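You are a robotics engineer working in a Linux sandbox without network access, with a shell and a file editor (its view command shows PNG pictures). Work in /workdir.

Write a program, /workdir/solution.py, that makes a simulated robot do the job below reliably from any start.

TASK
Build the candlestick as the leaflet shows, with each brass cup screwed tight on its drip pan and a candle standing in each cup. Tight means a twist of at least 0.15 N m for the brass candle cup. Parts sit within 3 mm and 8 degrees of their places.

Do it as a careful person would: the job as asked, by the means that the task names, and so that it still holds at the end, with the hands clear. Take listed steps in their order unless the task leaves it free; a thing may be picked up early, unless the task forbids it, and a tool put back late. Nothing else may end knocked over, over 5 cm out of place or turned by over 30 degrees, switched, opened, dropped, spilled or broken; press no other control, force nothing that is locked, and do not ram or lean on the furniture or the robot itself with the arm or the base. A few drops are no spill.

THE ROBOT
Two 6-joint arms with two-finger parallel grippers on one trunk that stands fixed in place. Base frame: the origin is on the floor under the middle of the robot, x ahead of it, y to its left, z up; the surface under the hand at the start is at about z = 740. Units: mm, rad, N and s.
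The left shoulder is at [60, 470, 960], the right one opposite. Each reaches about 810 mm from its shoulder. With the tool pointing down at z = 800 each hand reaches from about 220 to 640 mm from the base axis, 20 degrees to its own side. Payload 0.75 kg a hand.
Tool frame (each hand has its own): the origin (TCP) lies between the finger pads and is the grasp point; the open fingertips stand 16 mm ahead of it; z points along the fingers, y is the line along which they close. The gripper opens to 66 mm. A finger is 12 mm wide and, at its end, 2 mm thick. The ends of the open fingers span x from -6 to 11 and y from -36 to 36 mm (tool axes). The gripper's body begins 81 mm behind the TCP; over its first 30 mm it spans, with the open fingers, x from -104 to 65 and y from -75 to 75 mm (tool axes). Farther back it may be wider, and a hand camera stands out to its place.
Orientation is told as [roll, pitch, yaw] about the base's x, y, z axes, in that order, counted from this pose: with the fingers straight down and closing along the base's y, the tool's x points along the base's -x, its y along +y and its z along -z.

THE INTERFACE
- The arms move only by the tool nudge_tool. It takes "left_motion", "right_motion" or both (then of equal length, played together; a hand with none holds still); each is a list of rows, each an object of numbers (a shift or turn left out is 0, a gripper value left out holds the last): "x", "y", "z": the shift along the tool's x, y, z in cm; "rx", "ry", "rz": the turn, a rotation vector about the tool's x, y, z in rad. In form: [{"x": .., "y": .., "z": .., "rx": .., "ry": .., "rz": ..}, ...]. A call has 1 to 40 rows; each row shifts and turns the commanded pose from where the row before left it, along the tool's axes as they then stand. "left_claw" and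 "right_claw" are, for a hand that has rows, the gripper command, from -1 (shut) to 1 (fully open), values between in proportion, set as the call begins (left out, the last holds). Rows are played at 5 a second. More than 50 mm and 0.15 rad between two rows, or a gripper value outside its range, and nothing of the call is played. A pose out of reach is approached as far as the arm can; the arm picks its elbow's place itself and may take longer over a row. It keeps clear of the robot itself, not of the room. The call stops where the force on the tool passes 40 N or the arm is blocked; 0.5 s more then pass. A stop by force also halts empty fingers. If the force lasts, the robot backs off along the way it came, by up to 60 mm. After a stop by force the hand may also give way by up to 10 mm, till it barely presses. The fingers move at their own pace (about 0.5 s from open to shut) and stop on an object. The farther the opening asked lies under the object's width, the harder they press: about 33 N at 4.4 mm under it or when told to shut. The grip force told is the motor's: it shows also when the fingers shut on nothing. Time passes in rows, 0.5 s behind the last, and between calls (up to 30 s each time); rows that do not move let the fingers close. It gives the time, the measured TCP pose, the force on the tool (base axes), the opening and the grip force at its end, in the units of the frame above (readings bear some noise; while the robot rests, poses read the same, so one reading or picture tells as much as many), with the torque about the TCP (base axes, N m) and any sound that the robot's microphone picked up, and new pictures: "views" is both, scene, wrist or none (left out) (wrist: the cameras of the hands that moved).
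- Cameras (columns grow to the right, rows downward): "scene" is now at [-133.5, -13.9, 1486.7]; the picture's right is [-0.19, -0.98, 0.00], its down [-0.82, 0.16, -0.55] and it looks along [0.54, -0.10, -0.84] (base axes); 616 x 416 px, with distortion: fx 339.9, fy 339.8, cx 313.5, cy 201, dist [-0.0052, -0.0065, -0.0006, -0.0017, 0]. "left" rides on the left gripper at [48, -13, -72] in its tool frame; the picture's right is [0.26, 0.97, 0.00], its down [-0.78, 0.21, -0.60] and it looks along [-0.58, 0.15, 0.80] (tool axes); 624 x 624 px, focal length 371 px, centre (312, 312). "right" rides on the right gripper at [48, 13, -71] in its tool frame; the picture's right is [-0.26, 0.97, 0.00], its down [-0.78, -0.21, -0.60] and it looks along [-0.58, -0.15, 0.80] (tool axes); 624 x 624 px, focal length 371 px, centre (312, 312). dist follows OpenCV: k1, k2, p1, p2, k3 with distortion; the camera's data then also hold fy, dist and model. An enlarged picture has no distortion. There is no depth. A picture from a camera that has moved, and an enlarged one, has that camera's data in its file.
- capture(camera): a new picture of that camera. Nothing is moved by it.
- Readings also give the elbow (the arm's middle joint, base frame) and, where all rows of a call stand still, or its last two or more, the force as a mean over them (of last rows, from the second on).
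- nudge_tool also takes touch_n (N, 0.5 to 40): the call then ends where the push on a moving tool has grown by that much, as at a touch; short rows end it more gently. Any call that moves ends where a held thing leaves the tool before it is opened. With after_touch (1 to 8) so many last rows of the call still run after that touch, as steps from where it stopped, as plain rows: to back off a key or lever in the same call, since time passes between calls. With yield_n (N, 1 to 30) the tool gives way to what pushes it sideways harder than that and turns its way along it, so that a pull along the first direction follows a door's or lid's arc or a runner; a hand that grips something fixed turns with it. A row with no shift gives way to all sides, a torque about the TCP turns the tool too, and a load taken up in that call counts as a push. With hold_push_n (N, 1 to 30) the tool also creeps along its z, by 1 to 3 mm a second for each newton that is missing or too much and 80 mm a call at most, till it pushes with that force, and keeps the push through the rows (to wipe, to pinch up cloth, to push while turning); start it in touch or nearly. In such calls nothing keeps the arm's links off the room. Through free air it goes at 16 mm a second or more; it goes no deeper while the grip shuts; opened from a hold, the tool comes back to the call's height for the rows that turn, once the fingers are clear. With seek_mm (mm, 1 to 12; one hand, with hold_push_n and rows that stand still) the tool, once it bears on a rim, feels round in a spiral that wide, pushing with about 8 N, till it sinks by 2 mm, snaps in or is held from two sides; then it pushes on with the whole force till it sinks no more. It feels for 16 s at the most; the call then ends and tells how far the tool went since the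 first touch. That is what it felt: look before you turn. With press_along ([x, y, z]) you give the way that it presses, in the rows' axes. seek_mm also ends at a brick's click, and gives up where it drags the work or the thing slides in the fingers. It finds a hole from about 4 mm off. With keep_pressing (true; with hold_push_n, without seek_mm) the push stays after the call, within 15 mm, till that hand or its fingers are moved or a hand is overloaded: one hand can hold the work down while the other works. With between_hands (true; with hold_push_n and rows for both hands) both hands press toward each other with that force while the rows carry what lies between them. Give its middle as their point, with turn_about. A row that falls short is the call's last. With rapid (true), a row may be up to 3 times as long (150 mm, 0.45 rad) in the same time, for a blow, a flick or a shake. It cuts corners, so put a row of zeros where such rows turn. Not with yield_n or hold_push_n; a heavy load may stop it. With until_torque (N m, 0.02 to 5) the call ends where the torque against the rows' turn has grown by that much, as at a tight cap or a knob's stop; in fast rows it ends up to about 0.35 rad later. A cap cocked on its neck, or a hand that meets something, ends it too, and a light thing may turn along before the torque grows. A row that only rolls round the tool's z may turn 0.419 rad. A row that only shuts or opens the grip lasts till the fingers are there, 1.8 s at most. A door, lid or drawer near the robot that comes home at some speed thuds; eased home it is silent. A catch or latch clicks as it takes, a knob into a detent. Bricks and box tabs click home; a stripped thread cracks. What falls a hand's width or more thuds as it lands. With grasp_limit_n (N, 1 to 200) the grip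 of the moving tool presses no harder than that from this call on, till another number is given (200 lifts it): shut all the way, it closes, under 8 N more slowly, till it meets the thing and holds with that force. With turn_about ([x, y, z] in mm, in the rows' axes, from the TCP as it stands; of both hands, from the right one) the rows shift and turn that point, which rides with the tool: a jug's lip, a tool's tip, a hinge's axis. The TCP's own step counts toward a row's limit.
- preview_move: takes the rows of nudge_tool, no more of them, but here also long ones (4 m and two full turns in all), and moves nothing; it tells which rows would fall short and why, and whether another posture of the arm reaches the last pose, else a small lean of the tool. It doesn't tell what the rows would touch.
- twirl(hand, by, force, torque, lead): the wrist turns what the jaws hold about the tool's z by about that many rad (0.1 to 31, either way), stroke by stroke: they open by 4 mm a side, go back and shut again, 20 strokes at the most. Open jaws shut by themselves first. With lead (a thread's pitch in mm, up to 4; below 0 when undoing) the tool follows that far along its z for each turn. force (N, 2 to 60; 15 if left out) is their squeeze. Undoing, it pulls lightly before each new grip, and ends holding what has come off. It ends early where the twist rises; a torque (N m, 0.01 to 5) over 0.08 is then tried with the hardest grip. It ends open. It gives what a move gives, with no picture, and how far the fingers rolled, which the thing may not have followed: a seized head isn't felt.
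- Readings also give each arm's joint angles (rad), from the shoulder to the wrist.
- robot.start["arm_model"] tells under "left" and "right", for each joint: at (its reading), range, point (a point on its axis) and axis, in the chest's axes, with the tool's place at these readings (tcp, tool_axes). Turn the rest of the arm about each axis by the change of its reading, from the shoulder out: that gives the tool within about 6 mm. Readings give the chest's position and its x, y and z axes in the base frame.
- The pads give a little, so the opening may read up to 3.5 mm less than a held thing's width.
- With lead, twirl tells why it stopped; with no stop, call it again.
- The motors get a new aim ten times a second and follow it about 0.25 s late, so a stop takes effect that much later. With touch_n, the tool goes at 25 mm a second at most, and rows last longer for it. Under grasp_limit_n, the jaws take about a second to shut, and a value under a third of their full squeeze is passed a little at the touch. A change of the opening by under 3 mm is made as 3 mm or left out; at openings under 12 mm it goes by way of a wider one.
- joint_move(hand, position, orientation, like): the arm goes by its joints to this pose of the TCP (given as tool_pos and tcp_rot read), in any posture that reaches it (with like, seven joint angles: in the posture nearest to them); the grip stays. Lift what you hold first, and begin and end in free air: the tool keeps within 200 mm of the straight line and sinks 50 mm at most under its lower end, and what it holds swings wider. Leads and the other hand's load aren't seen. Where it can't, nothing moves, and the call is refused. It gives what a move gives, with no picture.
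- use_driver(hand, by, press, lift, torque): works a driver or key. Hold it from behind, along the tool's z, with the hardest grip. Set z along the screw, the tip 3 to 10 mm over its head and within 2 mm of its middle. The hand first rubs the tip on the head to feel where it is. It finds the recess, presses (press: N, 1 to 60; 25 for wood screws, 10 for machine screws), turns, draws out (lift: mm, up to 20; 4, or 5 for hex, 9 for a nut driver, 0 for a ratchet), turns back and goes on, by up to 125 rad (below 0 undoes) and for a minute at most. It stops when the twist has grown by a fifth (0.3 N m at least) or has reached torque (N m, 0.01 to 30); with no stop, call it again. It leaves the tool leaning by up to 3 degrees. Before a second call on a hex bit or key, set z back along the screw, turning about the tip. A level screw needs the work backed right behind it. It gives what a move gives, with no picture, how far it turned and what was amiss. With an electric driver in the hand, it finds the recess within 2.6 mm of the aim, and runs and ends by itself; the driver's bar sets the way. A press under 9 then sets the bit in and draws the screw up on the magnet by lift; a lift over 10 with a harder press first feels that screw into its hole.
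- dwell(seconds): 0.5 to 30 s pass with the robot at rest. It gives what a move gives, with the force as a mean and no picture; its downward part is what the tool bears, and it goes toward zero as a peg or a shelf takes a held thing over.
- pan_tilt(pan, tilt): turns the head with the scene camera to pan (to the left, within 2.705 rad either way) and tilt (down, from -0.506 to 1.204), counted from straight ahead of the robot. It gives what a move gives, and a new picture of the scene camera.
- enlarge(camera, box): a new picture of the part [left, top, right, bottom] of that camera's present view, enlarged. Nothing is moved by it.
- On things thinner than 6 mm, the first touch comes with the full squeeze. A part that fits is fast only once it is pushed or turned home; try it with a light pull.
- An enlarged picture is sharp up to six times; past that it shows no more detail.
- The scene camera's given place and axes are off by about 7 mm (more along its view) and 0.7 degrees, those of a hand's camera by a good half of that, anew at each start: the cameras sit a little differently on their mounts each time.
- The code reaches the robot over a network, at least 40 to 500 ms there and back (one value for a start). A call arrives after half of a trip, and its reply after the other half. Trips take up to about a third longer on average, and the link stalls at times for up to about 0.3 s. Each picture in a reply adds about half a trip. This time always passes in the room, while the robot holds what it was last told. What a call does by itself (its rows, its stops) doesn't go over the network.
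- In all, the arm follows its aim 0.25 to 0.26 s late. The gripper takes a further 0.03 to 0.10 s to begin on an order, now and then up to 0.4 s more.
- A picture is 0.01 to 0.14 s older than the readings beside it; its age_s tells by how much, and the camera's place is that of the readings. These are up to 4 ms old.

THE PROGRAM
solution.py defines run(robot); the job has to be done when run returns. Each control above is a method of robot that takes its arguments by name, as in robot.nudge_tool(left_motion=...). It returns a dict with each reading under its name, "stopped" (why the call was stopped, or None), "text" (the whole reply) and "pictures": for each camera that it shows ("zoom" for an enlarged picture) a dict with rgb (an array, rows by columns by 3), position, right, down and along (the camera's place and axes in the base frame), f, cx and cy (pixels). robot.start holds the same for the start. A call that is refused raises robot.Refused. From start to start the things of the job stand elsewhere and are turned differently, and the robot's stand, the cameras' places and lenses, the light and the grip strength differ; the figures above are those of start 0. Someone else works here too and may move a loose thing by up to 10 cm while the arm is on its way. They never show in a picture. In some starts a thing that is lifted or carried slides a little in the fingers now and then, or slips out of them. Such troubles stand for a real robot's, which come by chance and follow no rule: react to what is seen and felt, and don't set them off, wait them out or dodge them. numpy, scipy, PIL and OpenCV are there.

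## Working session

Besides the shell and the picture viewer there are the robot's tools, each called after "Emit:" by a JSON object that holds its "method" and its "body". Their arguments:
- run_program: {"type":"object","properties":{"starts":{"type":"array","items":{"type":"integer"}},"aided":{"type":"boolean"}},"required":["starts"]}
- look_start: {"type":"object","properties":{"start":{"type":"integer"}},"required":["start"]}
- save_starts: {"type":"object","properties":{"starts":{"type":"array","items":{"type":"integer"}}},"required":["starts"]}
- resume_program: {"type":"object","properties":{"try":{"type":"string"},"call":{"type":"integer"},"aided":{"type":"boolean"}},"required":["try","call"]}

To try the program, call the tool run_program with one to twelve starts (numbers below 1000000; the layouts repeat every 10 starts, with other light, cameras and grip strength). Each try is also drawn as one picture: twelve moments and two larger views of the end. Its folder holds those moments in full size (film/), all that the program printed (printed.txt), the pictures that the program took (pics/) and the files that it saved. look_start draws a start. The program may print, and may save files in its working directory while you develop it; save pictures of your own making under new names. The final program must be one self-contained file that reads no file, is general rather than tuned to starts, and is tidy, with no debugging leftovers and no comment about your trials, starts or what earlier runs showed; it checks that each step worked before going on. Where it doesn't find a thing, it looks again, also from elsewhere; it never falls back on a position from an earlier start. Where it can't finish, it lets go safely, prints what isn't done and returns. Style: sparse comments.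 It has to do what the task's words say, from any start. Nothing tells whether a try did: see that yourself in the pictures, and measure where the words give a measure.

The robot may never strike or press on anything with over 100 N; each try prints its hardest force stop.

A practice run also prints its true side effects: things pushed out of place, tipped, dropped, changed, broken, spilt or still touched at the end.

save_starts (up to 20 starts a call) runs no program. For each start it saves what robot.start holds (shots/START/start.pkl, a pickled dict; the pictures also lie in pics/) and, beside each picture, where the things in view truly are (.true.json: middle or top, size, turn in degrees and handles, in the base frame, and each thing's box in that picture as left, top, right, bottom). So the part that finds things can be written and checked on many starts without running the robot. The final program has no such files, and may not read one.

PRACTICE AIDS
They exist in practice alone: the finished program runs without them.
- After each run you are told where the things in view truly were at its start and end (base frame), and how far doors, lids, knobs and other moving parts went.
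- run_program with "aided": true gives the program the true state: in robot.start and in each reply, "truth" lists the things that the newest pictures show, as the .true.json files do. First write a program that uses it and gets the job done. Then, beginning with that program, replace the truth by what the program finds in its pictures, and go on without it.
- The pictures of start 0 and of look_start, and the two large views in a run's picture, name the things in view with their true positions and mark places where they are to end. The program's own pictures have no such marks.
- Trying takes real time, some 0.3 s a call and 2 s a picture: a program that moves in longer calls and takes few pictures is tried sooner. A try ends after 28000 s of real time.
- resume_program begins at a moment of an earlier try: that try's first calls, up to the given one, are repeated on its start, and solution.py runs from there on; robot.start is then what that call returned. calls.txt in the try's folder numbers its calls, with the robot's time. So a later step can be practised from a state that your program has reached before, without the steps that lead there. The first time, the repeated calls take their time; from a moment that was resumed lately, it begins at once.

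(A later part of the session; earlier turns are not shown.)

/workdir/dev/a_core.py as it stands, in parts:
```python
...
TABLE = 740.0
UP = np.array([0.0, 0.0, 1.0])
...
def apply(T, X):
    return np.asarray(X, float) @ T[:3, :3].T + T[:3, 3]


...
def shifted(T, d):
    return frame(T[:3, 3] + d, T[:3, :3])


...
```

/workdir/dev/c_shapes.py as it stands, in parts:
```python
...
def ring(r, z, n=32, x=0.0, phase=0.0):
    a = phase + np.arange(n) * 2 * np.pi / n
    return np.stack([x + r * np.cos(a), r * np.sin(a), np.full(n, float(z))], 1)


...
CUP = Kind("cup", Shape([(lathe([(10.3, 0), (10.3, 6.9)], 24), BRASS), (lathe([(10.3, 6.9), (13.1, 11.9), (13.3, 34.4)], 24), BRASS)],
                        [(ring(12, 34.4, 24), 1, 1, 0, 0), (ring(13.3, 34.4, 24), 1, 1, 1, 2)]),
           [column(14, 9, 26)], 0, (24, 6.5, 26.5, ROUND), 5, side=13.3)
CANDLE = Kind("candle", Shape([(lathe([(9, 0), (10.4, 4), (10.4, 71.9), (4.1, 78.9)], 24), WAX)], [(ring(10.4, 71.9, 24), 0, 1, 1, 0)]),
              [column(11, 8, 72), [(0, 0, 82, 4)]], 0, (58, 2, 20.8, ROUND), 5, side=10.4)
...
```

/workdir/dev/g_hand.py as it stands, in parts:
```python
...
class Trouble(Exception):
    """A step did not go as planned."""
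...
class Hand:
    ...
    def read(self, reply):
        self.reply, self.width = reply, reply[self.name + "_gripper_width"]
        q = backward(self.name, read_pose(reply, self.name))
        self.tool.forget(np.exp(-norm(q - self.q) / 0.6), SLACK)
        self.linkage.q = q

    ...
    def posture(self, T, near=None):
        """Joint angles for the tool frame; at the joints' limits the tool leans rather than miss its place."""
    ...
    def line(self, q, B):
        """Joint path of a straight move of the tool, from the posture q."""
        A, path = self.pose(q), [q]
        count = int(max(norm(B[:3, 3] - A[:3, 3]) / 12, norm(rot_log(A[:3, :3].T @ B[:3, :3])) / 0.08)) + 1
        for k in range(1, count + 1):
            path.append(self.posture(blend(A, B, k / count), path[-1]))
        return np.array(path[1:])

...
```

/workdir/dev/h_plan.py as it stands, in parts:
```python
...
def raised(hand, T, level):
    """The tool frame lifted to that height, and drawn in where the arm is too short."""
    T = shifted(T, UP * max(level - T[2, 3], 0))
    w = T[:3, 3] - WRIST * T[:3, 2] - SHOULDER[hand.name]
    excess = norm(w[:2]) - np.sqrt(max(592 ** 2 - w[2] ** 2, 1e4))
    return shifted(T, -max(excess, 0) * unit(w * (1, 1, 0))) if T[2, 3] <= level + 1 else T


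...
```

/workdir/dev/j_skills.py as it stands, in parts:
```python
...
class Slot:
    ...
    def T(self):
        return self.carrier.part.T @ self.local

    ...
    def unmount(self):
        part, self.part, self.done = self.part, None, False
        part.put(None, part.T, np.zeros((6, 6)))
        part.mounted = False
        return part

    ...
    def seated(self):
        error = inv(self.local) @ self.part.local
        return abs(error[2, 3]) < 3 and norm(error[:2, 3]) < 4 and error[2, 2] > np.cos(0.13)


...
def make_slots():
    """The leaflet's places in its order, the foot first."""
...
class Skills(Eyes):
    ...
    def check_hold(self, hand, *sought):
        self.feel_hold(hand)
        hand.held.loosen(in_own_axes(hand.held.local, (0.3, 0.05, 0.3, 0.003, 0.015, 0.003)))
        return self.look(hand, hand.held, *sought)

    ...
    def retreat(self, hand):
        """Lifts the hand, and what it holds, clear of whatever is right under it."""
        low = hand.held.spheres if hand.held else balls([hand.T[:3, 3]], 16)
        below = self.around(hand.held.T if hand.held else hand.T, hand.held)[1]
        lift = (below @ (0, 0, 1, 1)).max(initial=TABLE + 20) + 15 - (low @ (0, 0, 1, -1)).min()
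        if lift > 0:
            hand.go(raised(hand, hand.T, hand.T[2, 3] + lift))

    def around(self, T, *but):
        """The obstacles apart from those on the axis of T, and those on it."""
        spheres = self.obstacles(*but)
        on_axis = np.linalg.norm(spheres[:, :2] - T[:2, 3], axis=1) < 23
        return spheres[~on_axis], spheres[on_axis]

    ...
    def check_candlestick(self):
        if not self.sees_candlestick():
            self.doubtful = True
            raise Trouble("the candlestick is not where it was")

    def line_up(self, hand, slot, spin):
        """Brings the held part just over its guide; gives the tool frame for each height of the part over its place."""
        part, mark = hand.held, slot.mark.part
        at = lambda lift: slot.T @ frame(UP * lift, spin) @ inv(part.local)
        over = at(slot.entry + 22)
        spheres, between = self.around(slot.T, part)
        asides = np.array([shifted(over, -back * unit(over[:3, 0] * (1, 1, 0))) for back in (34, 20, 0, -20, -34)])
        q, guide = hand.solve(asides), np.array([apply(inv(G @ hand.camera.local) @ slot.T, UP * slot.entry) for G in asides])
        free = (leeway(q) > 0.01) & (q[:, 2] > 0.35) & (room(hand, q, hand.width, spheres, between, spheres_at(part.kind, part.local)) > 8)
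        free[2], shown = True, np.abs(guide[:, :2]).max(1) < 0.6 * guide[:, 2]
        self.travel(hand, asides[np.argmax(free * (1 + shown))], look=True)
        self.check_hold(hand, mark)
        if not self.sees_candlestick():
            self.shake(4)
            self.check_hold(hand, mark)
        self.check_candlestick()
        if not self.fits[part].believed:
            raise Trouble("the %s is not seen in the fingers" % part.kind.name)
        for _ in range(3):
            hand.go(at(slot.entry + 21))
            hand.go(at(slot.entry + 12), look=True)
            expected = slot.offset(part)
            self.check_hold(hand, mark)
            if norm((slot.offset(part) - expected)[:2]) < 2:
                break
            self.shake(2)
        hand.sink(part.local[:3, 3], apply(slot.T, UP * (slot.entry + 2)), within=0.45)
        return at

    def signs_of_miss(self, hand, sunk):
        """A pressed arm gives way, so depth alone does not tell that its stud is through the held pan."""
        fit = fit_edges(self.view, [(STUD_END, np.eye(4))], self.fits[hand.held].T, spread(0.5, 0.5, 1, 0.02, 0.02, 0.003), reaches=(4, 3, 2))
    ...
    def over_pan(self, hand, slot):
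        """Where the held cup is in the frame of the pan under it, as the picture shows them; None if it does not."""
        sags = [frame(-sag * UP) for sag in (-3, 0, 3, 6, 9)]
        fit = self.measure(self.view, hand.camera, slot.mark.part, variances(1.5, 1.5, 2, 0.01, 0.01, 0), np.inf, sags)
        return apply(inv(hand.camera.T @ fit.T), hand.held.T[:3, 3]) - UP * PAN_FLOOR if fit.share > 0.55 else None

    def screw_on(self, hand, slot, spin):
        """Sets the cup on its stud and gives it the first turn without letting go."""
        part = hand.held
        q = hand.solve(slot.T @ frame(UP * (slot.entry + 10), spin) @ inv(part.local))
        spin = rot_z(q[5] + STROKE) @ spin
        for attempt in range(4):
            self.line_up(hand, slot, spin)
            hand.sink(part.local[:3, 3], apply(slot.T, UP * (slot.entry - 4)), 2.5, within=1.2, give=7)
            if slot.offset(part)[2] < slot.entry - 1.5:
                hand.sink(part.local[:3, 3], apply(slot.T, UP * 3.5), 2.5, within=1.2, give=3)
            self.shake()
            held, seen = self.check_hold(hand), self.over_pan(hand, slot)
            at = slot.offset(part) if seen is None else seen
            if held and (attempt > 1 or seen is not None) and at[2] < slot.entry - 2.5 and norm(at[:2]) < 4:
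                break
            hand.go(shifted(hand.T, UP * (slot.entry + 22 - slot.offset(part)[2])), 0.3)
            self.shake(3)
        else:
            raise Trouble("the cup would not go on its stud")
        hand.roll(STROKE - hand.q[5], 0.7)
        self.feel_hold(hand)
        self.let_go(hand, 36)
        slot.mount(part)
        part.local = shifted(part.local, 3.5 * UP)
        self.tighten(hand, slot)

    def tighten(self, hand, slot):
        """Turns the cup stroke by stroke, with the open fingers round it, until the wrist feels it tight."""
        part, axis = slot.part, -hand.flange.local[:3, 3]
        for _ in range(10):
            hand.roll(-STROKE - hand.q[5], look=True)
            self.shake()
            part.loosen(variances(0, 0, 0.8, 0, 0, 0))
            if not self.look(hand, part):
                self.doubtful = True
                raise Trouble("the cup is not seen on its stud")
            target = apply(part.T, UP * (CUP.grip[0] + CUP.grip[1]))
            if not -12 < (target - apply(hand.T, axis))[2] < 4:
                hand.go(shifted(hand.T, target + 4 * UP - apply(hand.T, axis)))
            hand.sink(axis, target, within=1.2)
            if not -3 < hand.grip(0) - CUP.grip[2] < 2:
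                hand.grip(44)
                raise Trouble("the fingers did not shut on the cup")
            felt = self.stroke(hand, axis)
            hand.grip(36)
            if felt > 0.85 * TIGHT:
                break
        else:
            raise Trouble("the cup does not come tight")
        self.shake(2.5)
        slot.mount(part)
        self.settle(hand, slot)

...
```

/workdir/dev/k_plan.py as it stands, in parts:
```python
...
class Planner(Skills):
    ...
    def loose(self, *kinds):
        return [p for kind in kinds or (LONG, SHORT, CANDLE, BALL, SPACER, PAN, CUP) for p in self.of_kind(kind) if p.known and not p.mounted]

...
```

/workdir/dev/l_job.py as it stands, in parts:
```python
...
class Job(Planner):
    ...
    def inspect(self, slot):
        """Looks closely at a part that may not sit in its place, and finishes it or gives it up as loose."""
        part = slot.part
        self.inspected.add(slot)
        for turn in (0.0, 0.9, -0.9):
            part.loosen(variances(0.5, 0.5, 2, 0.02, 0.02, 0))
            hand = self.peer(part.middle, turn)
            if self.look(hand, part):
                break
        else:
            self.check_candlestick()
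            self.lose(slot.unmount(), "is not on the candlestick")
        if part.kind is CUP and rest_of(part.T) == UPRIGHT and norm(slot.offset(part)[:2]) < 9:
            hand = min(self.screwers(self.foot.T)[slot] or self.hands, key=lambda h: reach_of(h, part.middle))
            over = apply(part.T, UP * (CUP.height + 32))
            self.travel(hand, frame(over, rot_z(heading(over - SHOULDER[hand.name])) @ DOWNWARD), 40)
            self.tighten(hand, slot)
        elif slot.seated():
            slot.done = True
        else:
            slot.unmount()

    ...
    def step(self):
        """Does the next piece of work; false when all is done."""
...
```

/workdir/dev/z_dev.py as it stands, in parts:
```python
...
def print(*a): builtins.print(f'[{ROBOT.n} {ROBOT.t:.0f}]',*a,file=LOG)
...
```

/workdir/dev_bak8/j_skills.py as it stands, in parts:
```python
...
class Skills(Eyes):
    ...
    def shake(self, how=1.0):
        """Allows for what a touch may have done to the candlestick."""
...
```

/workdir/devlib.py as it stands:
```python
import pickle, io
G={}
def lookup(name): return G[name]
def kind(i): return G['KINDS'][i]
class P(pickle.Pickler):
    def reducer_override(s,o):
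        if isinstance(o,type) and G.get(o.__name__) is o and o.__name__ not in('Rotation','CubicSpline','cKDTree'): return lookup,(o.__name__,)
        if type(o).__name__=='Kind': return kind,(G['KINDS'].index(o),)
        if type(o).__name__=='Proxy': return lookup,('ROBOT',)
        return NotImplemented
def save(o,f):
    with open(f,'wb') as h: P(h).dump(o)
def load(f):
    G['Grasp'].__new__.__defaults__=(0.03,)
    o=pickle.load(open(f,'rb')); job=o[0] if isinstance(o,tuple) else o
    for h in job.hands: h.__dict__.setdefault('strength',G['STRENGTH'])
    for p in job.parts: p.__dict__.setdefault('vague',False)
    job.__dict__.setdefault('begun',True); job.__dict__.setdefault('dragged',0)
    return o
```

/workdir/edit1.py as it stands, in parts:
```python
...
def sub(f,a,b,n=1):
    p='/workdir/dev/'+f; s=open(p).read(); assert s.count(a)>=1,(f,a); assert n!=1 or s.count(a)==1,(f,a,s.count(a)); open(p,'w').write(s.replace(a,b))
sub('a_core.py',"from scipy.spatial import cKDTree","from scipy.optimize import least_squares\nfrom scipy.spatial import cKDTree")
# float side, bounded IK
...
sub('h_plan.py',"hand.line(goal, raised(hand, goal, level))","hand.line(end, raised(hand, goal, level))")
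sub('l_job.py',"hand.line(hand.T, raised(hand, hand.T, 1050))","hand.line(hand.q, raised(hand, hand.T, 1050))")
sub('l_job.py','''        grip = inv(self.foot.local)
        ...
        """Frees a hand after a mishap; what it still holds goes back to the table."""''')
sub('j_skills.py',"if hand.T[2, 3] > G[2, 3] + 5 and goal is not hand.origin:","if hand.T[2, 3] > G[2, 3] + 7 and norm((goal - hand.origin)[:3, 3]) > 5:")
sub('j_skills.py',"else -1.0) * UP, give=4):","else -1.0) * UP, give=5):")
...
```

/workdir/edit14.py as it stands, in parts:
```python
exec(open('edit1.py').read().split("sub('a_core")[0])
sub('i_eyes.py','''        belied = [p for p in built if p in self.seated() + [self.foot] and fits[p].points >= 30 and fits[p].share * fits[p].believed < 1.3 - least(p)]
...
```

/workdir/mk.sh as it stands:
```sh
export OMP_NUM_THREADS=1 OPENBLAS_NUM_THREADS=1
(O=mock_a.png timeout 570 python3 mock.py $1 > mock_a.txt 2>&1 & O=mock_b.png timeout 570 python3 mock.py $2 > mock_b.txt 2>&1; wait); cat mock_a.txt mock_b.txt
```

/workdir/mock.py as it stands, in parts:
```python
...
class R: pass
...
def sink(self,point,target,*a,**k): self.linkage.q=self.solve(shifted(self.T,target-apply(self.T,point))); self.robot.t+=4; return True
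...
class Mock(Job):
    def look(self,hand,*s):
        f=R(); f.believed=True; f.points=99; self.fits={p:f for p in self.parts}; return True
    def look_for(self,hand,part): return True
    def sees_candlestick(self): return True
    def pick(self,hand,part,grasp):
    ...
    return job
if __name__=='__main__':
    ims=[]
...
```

```bash
cd /workdir && sed -n 1,90p dev/h_plan.py; awk -F'[][ ]' '$2>=470 && $2<=520' runs/037_start55/log.txt | cut -c1-200 | tail -32 | head -16
```

```text
# ---------------------------------------------------------------- room around the gripper

# Boxes in the tool frame: x from, x to, half width (for the fingers: beyond their inner face), z from, z to, whether it widens backwards.
FINGERS = np.array([(-5, 5, 1.5, -40, 16, 1), (-31, 21, 32, -80, -40, 0)])
BODY = np.array([(-33, 30, 76, -106, -78, 0), (-108, -30, 28, -140, -95, 0), (26, 64, 30, -100, -64, 0), (-42, 42, 42, -245, -100, 0)])
PLATFORM_FRONT, PLATFORM_TOP = 178.0, 862.0
NOTHING = np.zeros((0, 4))


def flat_gaps(X, spheres):
    """Distance seen from above between points and spheres."""
    return np.linalg.norm(X[..., None, :2] - spheres[:, :2], axis=-1) - spheres[:, 3]


def box_gap(G, boxes, spheres):
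    """For each tool frame, the least distance between the boxes and the spheres."""
    low, high = G[:, :3, 3].min(0) - (260, 260, 90), G[:, :3, 3].max(0) + (260, 260, 300)
    spheres = spheres[((spheres[:, :3] > low) & (spheres[:, :3] < high)).all(1)].astype(np.float32)
    if not len(spheres):
        return np.full(len(G), 99.0)
    G = G.astype(np.float32)
    x, y, z = (G[:, :3, :3].transpose(0, 2, 1) @ (spheres[:, :3].T - G[:, :3, 3:])).transpose(1, 0, 2)
    y, least = np.abs(y), np.float32(1e6)
    for x0, x1, half, z0, z1, widens in boxes.astype(np.float32):
        level = np.clip(z, z0, z1)
        if widens:
            x0, x1, half = x0 - 0.346 * (z1 - level), x1 + 0.209 * (z1 - level), half + 0.407 * (z1 - level)
        least = np.minimum(least, ((x - np.clip(x, x0, x1)) ** 2 + np.maximum(y - half, 0) ** 2) * (1 - 0.14 * widens) + (z - level) ** 2)
    return (np.sqrt(least) - spheres[:, 3]).min(1).astype(float)


def room(hand, q, opening, spheres, between=NOTHING, load=NOTHING):
    """Least clearance at each posture; `between` may lie between the fingers, `load` rides in the tool frame."""
    G = hand.pose(q)
    boxes = np.vstack([FINGERS + (0, 0, opening / 2, 0, 0, 0), BODY])
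    X = G[:, :3, :3] @ np.vstack([grid(b[:2], (-b[2], b[2]), b[3:5]) for b in boxes[1:]]).T + G[:, :3, 3:]
    elbow, wrist, _ = links(hand.name, q + hand.linkage.bias[:6])
    gaps = [box_gap(G, boxes, spheres), box_gap(G, BODY, between), 1.5 * (X[:, 2].min(1) - TABLE),
            np.maximum(X[:, 0] - PLATFORM_FRONT, X[:, 2] - PLATFORM_TOP).min(1),
            np.maximum(wrist[:, 0] - PLATFORM_FRONT - 14, wrist[:, 2] - PLATFORM_TOP - 75)]
    tall = np.vstack([spheres, between])
    tall = tall[tall[:, 2] + tall[:, 3] > min(wrist[:, 2].min(), elbow[:, 2].min()) - 80]
    if len(tall):
        along, offset = (elbow - wrist)[:, None] / FORE, tall[:, :3] - wrist[:, None]
        offset = offset - along * np.clip((offset * along).sum(2, keepdims=True), 0, FORE)
        gaps.append((np.linalg.norm(offset, axis=2) - tall[:, 3] - 45).min(1))
    if len(load):
        for_each = [np.c_[apply(T, load[:, :3]), load[:, 3]] for T in G]
        gaps.append([min(gap(L, spheres[np.abs(spheres[:, :3] - L[0, :3]).max(1) < 190]), (L[:, 2] - L[:, 3]).min() - TABLE + 8) for L in for_each])
    return np.min(gaps, 0)


def raised(hand, T, level):
    """The tool frame lifted to that height, and drawn in where the arm is too short."""
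    T = shifted(T, UP * max(level - T[2, 3], 0))
    w = T[:3, 3] - WRIST * T[:3, 2] - SHOULDER[hand.name]
    excess = norm(w[:2]) - np.sqrt(max(592 ** 2 - w[2] ** 2, 1e4))
    return shifted(T, -max(excess, 0) * unit(w * (1, 1, 0))) if T[2, 3] <= level + 1 else T


def route(hand, goal, opening, spheres, load=NOTHING):
    """The lowest joint path to the goal that keeps clear of the spheres; from a cramped place it begins with a step aside."""
    end, best = hand.posture(goal), (-1e9, None)
    for aside in np.vstack([np.zeros(3), ring(20, 0, 8)]):
        start = shifted(hand.T, aside)
        first = hand.line(hand.q, start) if aside.any() else [hand.q]
        for level in (0, 835, 865, 900, 940, 990, 1050, 1110):
            if 0 < level < min(start[2, 3], goal[2, 3]) + 5:
                continue
            up = hand.line(first[-1], raised(hand, start, level)) if level else first[-1:]
            down = hand.line(end, raised(hand, goal, level))[::-1] if level else [end]
            across = np.linspace(up[-1], down[0], int(np.abs(up[-1] - down[0]).max() / 0.035) + 2)
            path = np.vstack([hand.q, first, up, across, down, end])
            X = hand.pose(path)[:, :3, 3]
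            gaps = room(hand, path, opening, spheres, load=load)
            needed = np.minimum.reduce([np.full(len(X), 20.0), gaps[0] - 2 + 0.25 * np.linalg.norm(X - X[0], axis=1),
                                        gaps[-1] - 2 + 0.25 * np.linalg.norm(X - X[-1], axis=1)])
            spare = min((gaps - needed).min(), 200 * (leeway(path).min() - min(leeway(path[[0, -1]]).min(), 0) + 0.06))
            if spare >= 0:
                return path
            best = max(best, (spare - 3 * aside.any(), path), key=lambda b: b[0])
        if best[0] > -3:
            break
    if best[0] < -10:
        raise Trouble("no free way for the %s hand" % hand.name)
    return best[1]


class Ground:
[519 986] Trying again: no free way for the left hand.
[519 986] STEP cpu 67 wall 2083 rss 230
[519 986] RECOVER left None
[519 986] PICK left pan rest 0 [291.3  90.1 745.4] open 62 tilt 45 q [-0.7 -0.6  1.6 -1.1  0.9 -0.9]
[519 986] Trying again: no free way for the left hand.
[519 986] STEP cpu 68 wall 2084 rss 230
[519 986] RECOVER left None
[519 986] PICK left pan rest 0 [291.3  90.1 745.4] open 62 tilt 42 q [-0.7 -0.7  1.6 -1.1  0.9 -0.9]
[519 986] Trying again: no free way for the left hand.
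[519 986] STEP cpu 68 wall 2084 rss 230
[519 986] RECOVER left None
[519 986] PICK left pan rest 0 [291.3  90.1 745.4] open 62 tilt 51 q [-0.6 -0.6  1.6 -1.2  1.   2.4]
[519 986] Trying again: no free way for the left hand.
[519 986] STEP cpu 69 wall 2085 rss 230
[519 986] RECOVER left None
[519 986] PICK left pan rest 0 [291.3  90.1 745.4] open 62 tilt 45 q [-0.7 -0.6  1.6 -1.1  0.9 -0.9]
```

```bash
cd /workdir && cat > edit15.py <<'EOF'
exec(open('edit1.py').read().split("sub('a_core")[0])
sub('h_plan.py','''    """The lowest joint path to the goal that keeps clear of the spheres; from a cramped place it begins with a step aside."""
    end, best = hand.posture(goal), (-1e9, None)
    for aside in np.vstack([np.zeros(3), ring(20, 0, 8)]):
        start = shifted(hand.T, aside)
        first = hand.line(hand.q, start) if aside.any() else [hand.q]
''','''    """The lowest joint path to the goal that keeps clear of the spheres; at a cramped place it begins or ends with a step aside."""
    end, best, still = hand.posture(goal), (-1e9, None), np.zeros(3)
    back = lambda T: T[:3, 2] * (-110, -110, 0)
    for aside, short in [(step, still) for step in (still, *ring(20, 0, 8), back(hand.T))] + [(still, back(goal))]:
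        start, near = shifted(hand.T, aside), shifted(goal, short)
        first = hand.line(hand.q, start) if aside.any() else [hand.q]
        last = hand.line(end, near)[::-1] if short.any() else [end]
''')
sub('h_plan.py','''            down = hand.line(end, raised(hand, goal, level))[::-1] if level else [end]
''','''            down = hand.line(last[0], raised(hand, near, level))[::-1] if level else last[:1]
''')
sub('h_plan.py','np.vstack([hand.q, first, up, across, down, end])','np.vstack([hand.q, first, up, across, down, last, end])')
sub('h_plan.py','(spare - 3 * aside.any(), path)','(spare - 3 * (aside + short).any(), path)')
sub('j_skills.py','''        below = self.around(hand.held.T if hand.held else hand.T, hand.held)[1]
''','''        overhead = self.seated() if hand.T[2, 3] < TABLE + 58 else []
        below = self.around(hand.held.T if hand.held else hand.T, hand.held, *overhead)[1]
''')
sub('j_skills.py','''        else:
            raise Trouble("the cup does not come tight")
''','''        else:
            slot.unmount()
            raise Trouble("the cup does not come tight")
''')
sub('j_skills.py','''            self.shake(2)
        hand.sink(part.local[:3, 3], apply(slot.T, UP * (slot.entry + 2)), within=0.45)
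''','''            self.shake(2)
        if part.kind in (CUP, CANDLE) and self.fits[mark].points > 60 and self.fits[mark].share < 0.25:
            slot.mark.done = False
            raise Trouble("the %s is not seen in its place" % mark.kind.name)
        hand.sink(part.local[:3, 3], apply(slot.T, UP * (slot.entry + 2)), within=0.45)
''')
sub('j_skills.py','''            held, seen = self.check_hold(hand), self.over_pan(hand, slot)
''','''            held = self.check_hold(hand)
            seen = self.over_pan(hand, slot)
''')
sub('l_job.py','''            self.doubtful = True
            raise Trouble("no way is found to go on")
''','''            self.doubtful = True
            for part in self.loose(next(slot.kind for slot in self.slots if not slot.done)):
                if part.vague:
                    part.known = False
                    self.missed += 2 * [(part.kind, part.T)]
            raise Trouble("no way is found to go on")
''')
EOF
python3 edit15.py; sed -i 's/    def sees_candlestick(self): return True/    def sees_candlestick(self): return True\n    def signs_of_miss(self,*a): return 0/; s/f.believed=True; f.points=99;/f.believed=True; f.points=99; f.share=1;/' mock.py; cat ck.py; cat > t55.py <<'EOF'
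exec(open('mock.py').read().split("if __name__")[0])
exec(open('ck.py').read().split('\n',1)[1]) if 0 else None
import devlib; devlib.G=globals()
job=devlib.load('runs/037_start55/c519.pkl'); job.__class__=Mock; job.log=[]; job.reh=[]
r=R(); r.t=0; r.worst=9; job.robot=r
for h in job.hands: h.robot=r
new=make_slots()
for s,t in zip(job.slots,new): s.mark=job.slots[new.index(t.mark)] if t.mark else None
job.unrest=0
for i in range(3):
    try: job.step(); print(job.log)
    except Trouble as e: print(e); job.unrest+=1
EOF
python3 t55.py
```

```text
exec(open('/workdir/load.py').read())
import devlib
devlib.G=globals(); ROBOT=None
np.set_printoptions(suppress=True,linewidth=200,precision=2)
def ck(run,n,c='c'): return devlib.load(f'/workdir/runs/{run}/{c}{n}.pkl')Traceback (most recent call last):
  File "/workdir/t55.py", line 4, in <module>
    job=devlib.load('runs/037_start55/c519.pkl'); job.__class__=Mock; job.log=[]; job.reh=[]
  File "/workdir/devlib.py", line 15, in load
    o=pickle.load(open(f,'rb')); job=o[0] if isinstance(o,tuple) else o
  File "/workdir/devlib.py", line 3, in lookup
    def lookup(name): return G[name]
                             ~^^^^^^
KeyError: 'ROBOT'
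```

```bash
cd /workdir && sed -i 's/^import devlib; devlib.G=globals()/import devlib; devlib.G=globals(); ROBOT=None/' t55.py && python3 t55.py; ./mk.sh "0 1 2 3 4" "5 6 7 8 9" | cut -c1-150
```

```text
['l:pan!(45>45)']
['l:pan!(45>45)', 'l:pan(0>1)*']
['l:pan!(45>45)', 'l:pan(0>1)*', 'r:cup(0>0)*']
0 OK 28 site [330. -50.] cpu 44 sim 1511 lee 0.02 168 171 158 - - - - - - 166 - - - - - - - - - - - - - - 78
1 OK 31 site [360.  50.] cpu 30 sim 1637 lee 0.06 - 202 - 208 - 205 206 200 79
2 OK 32 site [315.  -0.] cpu 59 sim 1730 lee 0.08 - 199 - - 203 - - - 199 199 - - - - - - - 201 75
3 OK 32 site [360. -25.] cpu 26 sim 1670 lee 0.03 215 - 202 201 - - 206 - 210 100
4 OK 31 site [330. -25.] cpu 45 sim 1666 lee 0.03 180 187 180 - - - - - - - - - - 185 - - - - - - - - - - 76
5 OK 33 site [330. -50.] cpu 78 sim 1745 lee 0.06 206 203 193 - - - - - - - - - - - - - - - - - - - 86
6 OK 27 site [360.  50.] cpu 23 sim 1558 lee -0.03 150 - 159 157 149 - - - 152 77
7 OK 31 site [330.   0.] cpu 54 sim 1699 lee 0.02 178 175 177 181 - - - - - - - - - - - - - - - - - - - - 79
8 OK 32 site [360. -25.] cpu 27 sim 1690 lee -0.06 219 216 - - 219 222 221 78
9 OK 28 site [330. -75.] cpu 18 sim 1555 lee -0.03 162 163 160 154 - 161 81
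```

```bash
cd /workdir && (timeout 500 python3 rp2.py 037_start33 037_start43 037_start59 037_start50 037_start51 037_start53 > a.txt 2>&1 & timeout 500 python3 rp2.py 037_start54 037_start56 037_start57 037_start58 037_start52 037_start55 > b.txt 2>&1; wait); cat a.txt b.txt | wc -l; cat a.txt b.txt | grep -v " ok" | cut -c1-170 | head -30; cat rp2.py | head -40
```

```text
93
FLAG 733 pan 816  426:0.67/55 428:1.00/17! diff [-0.  -0.1  0.1] 442:0.86/21 miss 1 z 7.9
ok 743 pan 816  390:0.00/0! 392:0.00/0! diff [ 0. -0.  0.] 405:0.00/0! miss 0 z 5.5
ok 743 pan 816  418:0.66/62 420:0.00/0! diff [ 0.2 -0.3  0.5] 438:0.75/20! miss 0 z -1.3
ok 743 pan 864  450:0.94/116 452:0.98/84 diff [ 0.1  0.  -0.3] 463:0.92/91 miss 0 z -0.1
ok 743 pan 865  474:0.87/47 476:1.00/13! diff [-0.3  0.2 -0.5] 492:0.74/27 miss 0 z -1.3
ok 743 pan 884  504:0.94/36 506:0.82/33 diff [-0.2  0.2 -0.3] 518:0.80/44
ok 759 pan 816  359:1.00/15! 361:0.00/0! diff [-0.2  0.4  0.3] 374:0.79/14! miss 0 z -1.1
ok 759 pan 817  386:0.83/65 388:0.00/0! diff [-0.3 -0.1 -0.1] 399:0.71/24! miss 0 z -1.7
ok 759 pan 864  411:0.99/83 413:0.94/68 diff [0.1 0.1 0.1] 429:0.92/48 miss 0 z -2.0
ok 759 pan 865  462:0.78/36 464:0.00/0! diff [ 0.3 -0.2  0.2] 478:0.76/17! miss 0 z -0.7
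ok 750 pan 817  348:0.00/0! 351:0.00/0! diff [-0.  0.  0.] 370:0.65/20! miss 0 z -0.8
ok 750 pan 816  384:0.83/52 386:0.00/0! diff [ 0.4  0.1 -0. ] 396:0.60/25! miss 0 z -1.6
ok 750 pan 864  407:0.79/106 409:0.68/92 diff [-0.  -0.1  0.1] 423:0.62/85 miss 0 z -1.5
ok 750 pan 865  433:0.78/27 435:0.00/0! diff [0.  0.1 0.1] 449:0.59/17! miss 0 z -0.6
ok 750 pan 885  461:1.00/25 463:0.90/21 diff [-0.1  0.  -0. ] 481:0.73/37
FLAG 750 candle 833  842:1.00/141 844:0.88/89 diff [-0.5 -1.4 -0.3] 866:0.69/35X
ok 750 candle 833  878:0.94/135 880:0.95/107 diff [ 0.1 -0.   0.4] 898:0.95/80
ok 750 candle 881  909:0.96/156 911:0.91/106 diff [-0.2  0.3 -0.1] 932:0.82/78
ok 750 candle 881  943:0.96/142 945:0.92/107 diff [ 0.1  0.3 -0.2] 966:0.85/75
ok 750 candle 901  979:0.93/150 981:0.88/107 diff [-0.2  0.1 -0.3] 1005:0.75/73
ok 751 pan 816  405:0.95/55 407:0.00/0! diff [-0.2  0.2  0.1] 417:0.20/15! miss 0 z -2.2
ok 751 pan 816  430:0.93/60 432:1.00/43 diff [0.5 0.1 0.1] - miss 0 z -1.2
ok 751 pan 864  457:0.88/43 459:0.96/24 diff [ 0.3  0.  -0.1] 473:0.80/41 miss 0 z -0.6
ok 751 pan 884  485:0.96/49 487:0.84/49 diff [ 0.3  0.4 -0.3] 498:0.86/63
ok 751 pan 865  512:0.78/32 514:0.00/0! diff [-0.2  0.2 -0.9] 530:0.60/20! miss 0 z -1.2
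ok 751 candle 833  992:1.00/145 994:0.91/108 diff [-0.2  0.1  0.3] 1009:0.86/84
ok 751 candle 834  1021:0.92/60 1023:0.91/94 diff [ 0.1  0.  -0.3] 1045:0.88/82
ok 751 candle 882  1057:0.99/139 1059:1.00/31 diff [ 0.6  0.2 -1.3] 1077:0.95/22
ok 751 candle 882  1089:1.00/139 1091:0.78/96 diff [-0.3 -0.8  1.9] 1107:0.40/35!
FLAG 751 candle 902  1119:0.89/150 1121:0.98/56 diff [ 0.7 -0.6  0.4] 1142:0.87/23
exec(open('rp.py').read().split("if __name__")[0])
for run in sys.argv[1:]:
    mt=mounts(run)
    for word,kind in (('FIT pan',PAN),('FIT candle',CANDLE)):
      for c,name,X,looks,offs in cases(run,word):
        if name not in mt or len(looks)<3 or any(n not in M[run] for n,_ in looks): continue
        cs=max(int(f[1:-4]) for f in os.listdir(f'runs/{run}') if f[0]=='c' and f.endswith('.pkl') and int(f[1:-4])<=c)
        job=ck(run,cs); fix(job); hand=job.hands[HANDS.index(name)]
        slot=min((s for s in job.slots if s.kind is kind),key=lambda s:norm(s.T[:3,3]-X))
        if slot.part or not job.loose(kind): continue
        part=job.loose(kind)[0]; s=''; flag=False
        for k,(n,line) in enumerate(looks):
            at_pic(job,hand,run,n,mt); last=k==len(looks)-1
            if k==0:
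                R=hand.T[:3,:3]; G=frame(UP*kind.grip[0]-kind.grip[1]*R[:,2],R)
                part.put(hand.tool,inv(G),in_own_axes(inv(G),(1.5,0.3,1.5,0.02,0.04,0.03))); hand.held=part; hand.width=kind.grip[2]-1.5; hand.grasp=Grasp(G,24,kind.grip[2],43,0.03)
            if last: job.shake()
            job.check_hold(hand,*([] if last else [slot.mark.part])); f=job.fits.get(slot.mark.part)
            s+=' %d:%.2f/%d%s%s'%(n,f.share,f.points,'' if f.believed else '!','' if job.sees_candlestick() else 'X') if f else ' -'
            was=[o for o in offs if o.startswith('[%d '%n)]
            if k==len(looks)-2 and was:
                w=np.array([float(v) for v in re.findall(r'[-\d.]+',was[-1].split('offset')[1])]); d=slot.offset(part)-w
                s+=' diff %s'%d.round(1); flag|=norm(d[:2])>0.9
        if kind is PAN and slot.local[0,3]:
            hand.reply[name+'_ft_force']=[0,0,0]; m=job.signs_of_miss(hand,True); s+=' miss %d z %.1f'%(m,slot.offset(part)[2]); flag|=m>0
        print('FLAG' if flag or 'X' in s else 'ok',run[2]+run[-2:],kind.name,'%.0f'%X[2],s,flush=True)
```

```bash
cd /workdir && cat a.txt b.txt | grep "^FLAG" | cut -c1-170; cp -r dev dev_bak9; python3 build.py STEPS=200 VERBOSE=0 TRUTH && grep -c inject solution.py; tail -5 solution.py | cut -c1-120; cat build.py
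```

```text
FLAG 733 pan 816  426:0.67/55 428:1.00/17! diff [-0.  -0.1  0.1] 442:0.86/21 miss 1 z 7.9
FLAG 750 candle 833  842:1.00/141 844:0.88/89 diff [-0.5 -1.4 -0.3] 866:0.69/35X
FLAG 751 candle 902  1119:0.89/150 1121:0.98/56 diff [ 0.7 -0.6  0.4] 1142:0.87/23
FLAG 754 candle 903  997:0.72/153 999:0.73/15! diff [-1.2 -0.3  1. ] 1016:0.82/22
FLAG 756 pan 816  370:0.85/59 372:0.00/0! diff [-0.2 -1.1 -2. ] 384:0.69/13! miss 0 z -3.3
FLAG 756 candle 834  846:0.92/146 848:1.00/22 diff [ 1.2 -0.  -0.2] 864:1.00/21
FLAG 756 candle 882  916:0.73/139 918:0.00/0! diff [-1.8  0.4  1.1] 936:1.00/17!
FLAG 757 candle 834  926:1.00/136 928:1.00/49 diff [-1.4  0.8 -0. ] 944:1.00/21
FLAG 757 candle 882  1055:0.96/112 1057:1.00/17! diff [0.2 1.4 1.2] 1073:1.00/30
FLAG 758 pan 816  423:0.66/32 425:0.00/0! diff [-1.1 -0.2 -0.9] 442:0.60/15! miss 0 z -3.3
FLAG 758 candle 882  989:0.94/157 991:0.00/0! diff [-2.8 -0.6  0.6] 1007:0.92/13!
FLAG 752 candle 834  913:0.94/154 915:0.00/0! diff [ 0.2  1.7 -0.9] 939:1.00/16!
FLAG 752 candle 834  954:0.96/135 956:0.00/0! diff [-1.2 -0.2  0.2] 976:1.00/15!
FLAG 755 pan 816  394:0.91/54 396:0.00/0! diff [-0.9  0.3 -1.9] 407:0.67/21! miss 0 z -3.7
FLAG 755 pan 817  417:0.91/68 419:0.00/0! diff [ 0.4  0.2 -0.1] 433:0.12/16! miss 1 z 0.4
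FLAG 755 pan 817  455:0.86/70 457:0.00/0! diff [ 0.1 -0.1 -0.4] 467:0.47/17! miss 1 z -1.6
            path=route(h,goal,h.width,job.obstacles(h.held),load); X=h.pose(path)[:,:3,3]
            d=np.linalg.norm((X-X[0])[:,:2],axis=1); h.follow(path[:int(np.argmax(d>0.3*d[-1]))+1],0.8)
        drop(h)
    return _fit(job,h,slot,spin)
Skills.fit_on=fit_on
import glob,sys
opts=dict(RESUME=None,STEPS=99,VERBOSE=0,KEEP=1,TRUTH=1); extra=''
for a in sys.argv[1:]:
    if '=' in a: k,v=a.split('=',1); opts[k]=eval(v) if k!='RESUME' else (v.split(':')[0],int(v.split(':')[1]))
    elif a!='final': extra+=open(a).read()
s=''.join(open(f).read()+'\n' for f in sorted(glob.glob('/workdir/dev/[a-y]_*.py')) if 'c_old' not in f).rstrip('\n')+'\n'
if 'final' not in sys.argv: s+=''.join(f'{k}={v!r}\n' for k,v in opts.items())+open('/workdir/dev/z_dev.py').read()+extra
compile(s,'solution.py','exec'); open('/workdir/solution.py','w').write(s); print(len(s.split('\n')),'lines')Traceback (most recent call last):
  File "/workdir/build.py", line 5, in <module>
    elif a!='final': extra+=open(a).read()
                            ~~~~^^^
FileNotFoundError: [Errno 2] No such file or directory: 'TRUTH'
```

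```bash
cd /workdir && python3 build.py STEPS=200 VERBOSE=0 KEEP=0 TRUTH=1 && tail -3 solution.py | cut -c1-100
```

```text
2785 lines
        print(traceback.format_exc()[-1200:])
    builtins.print('calls',ROBOT.n,'cpu',round(time.process_time()),'undone',sum(not s.done for s in
def main(job): job.work()
```

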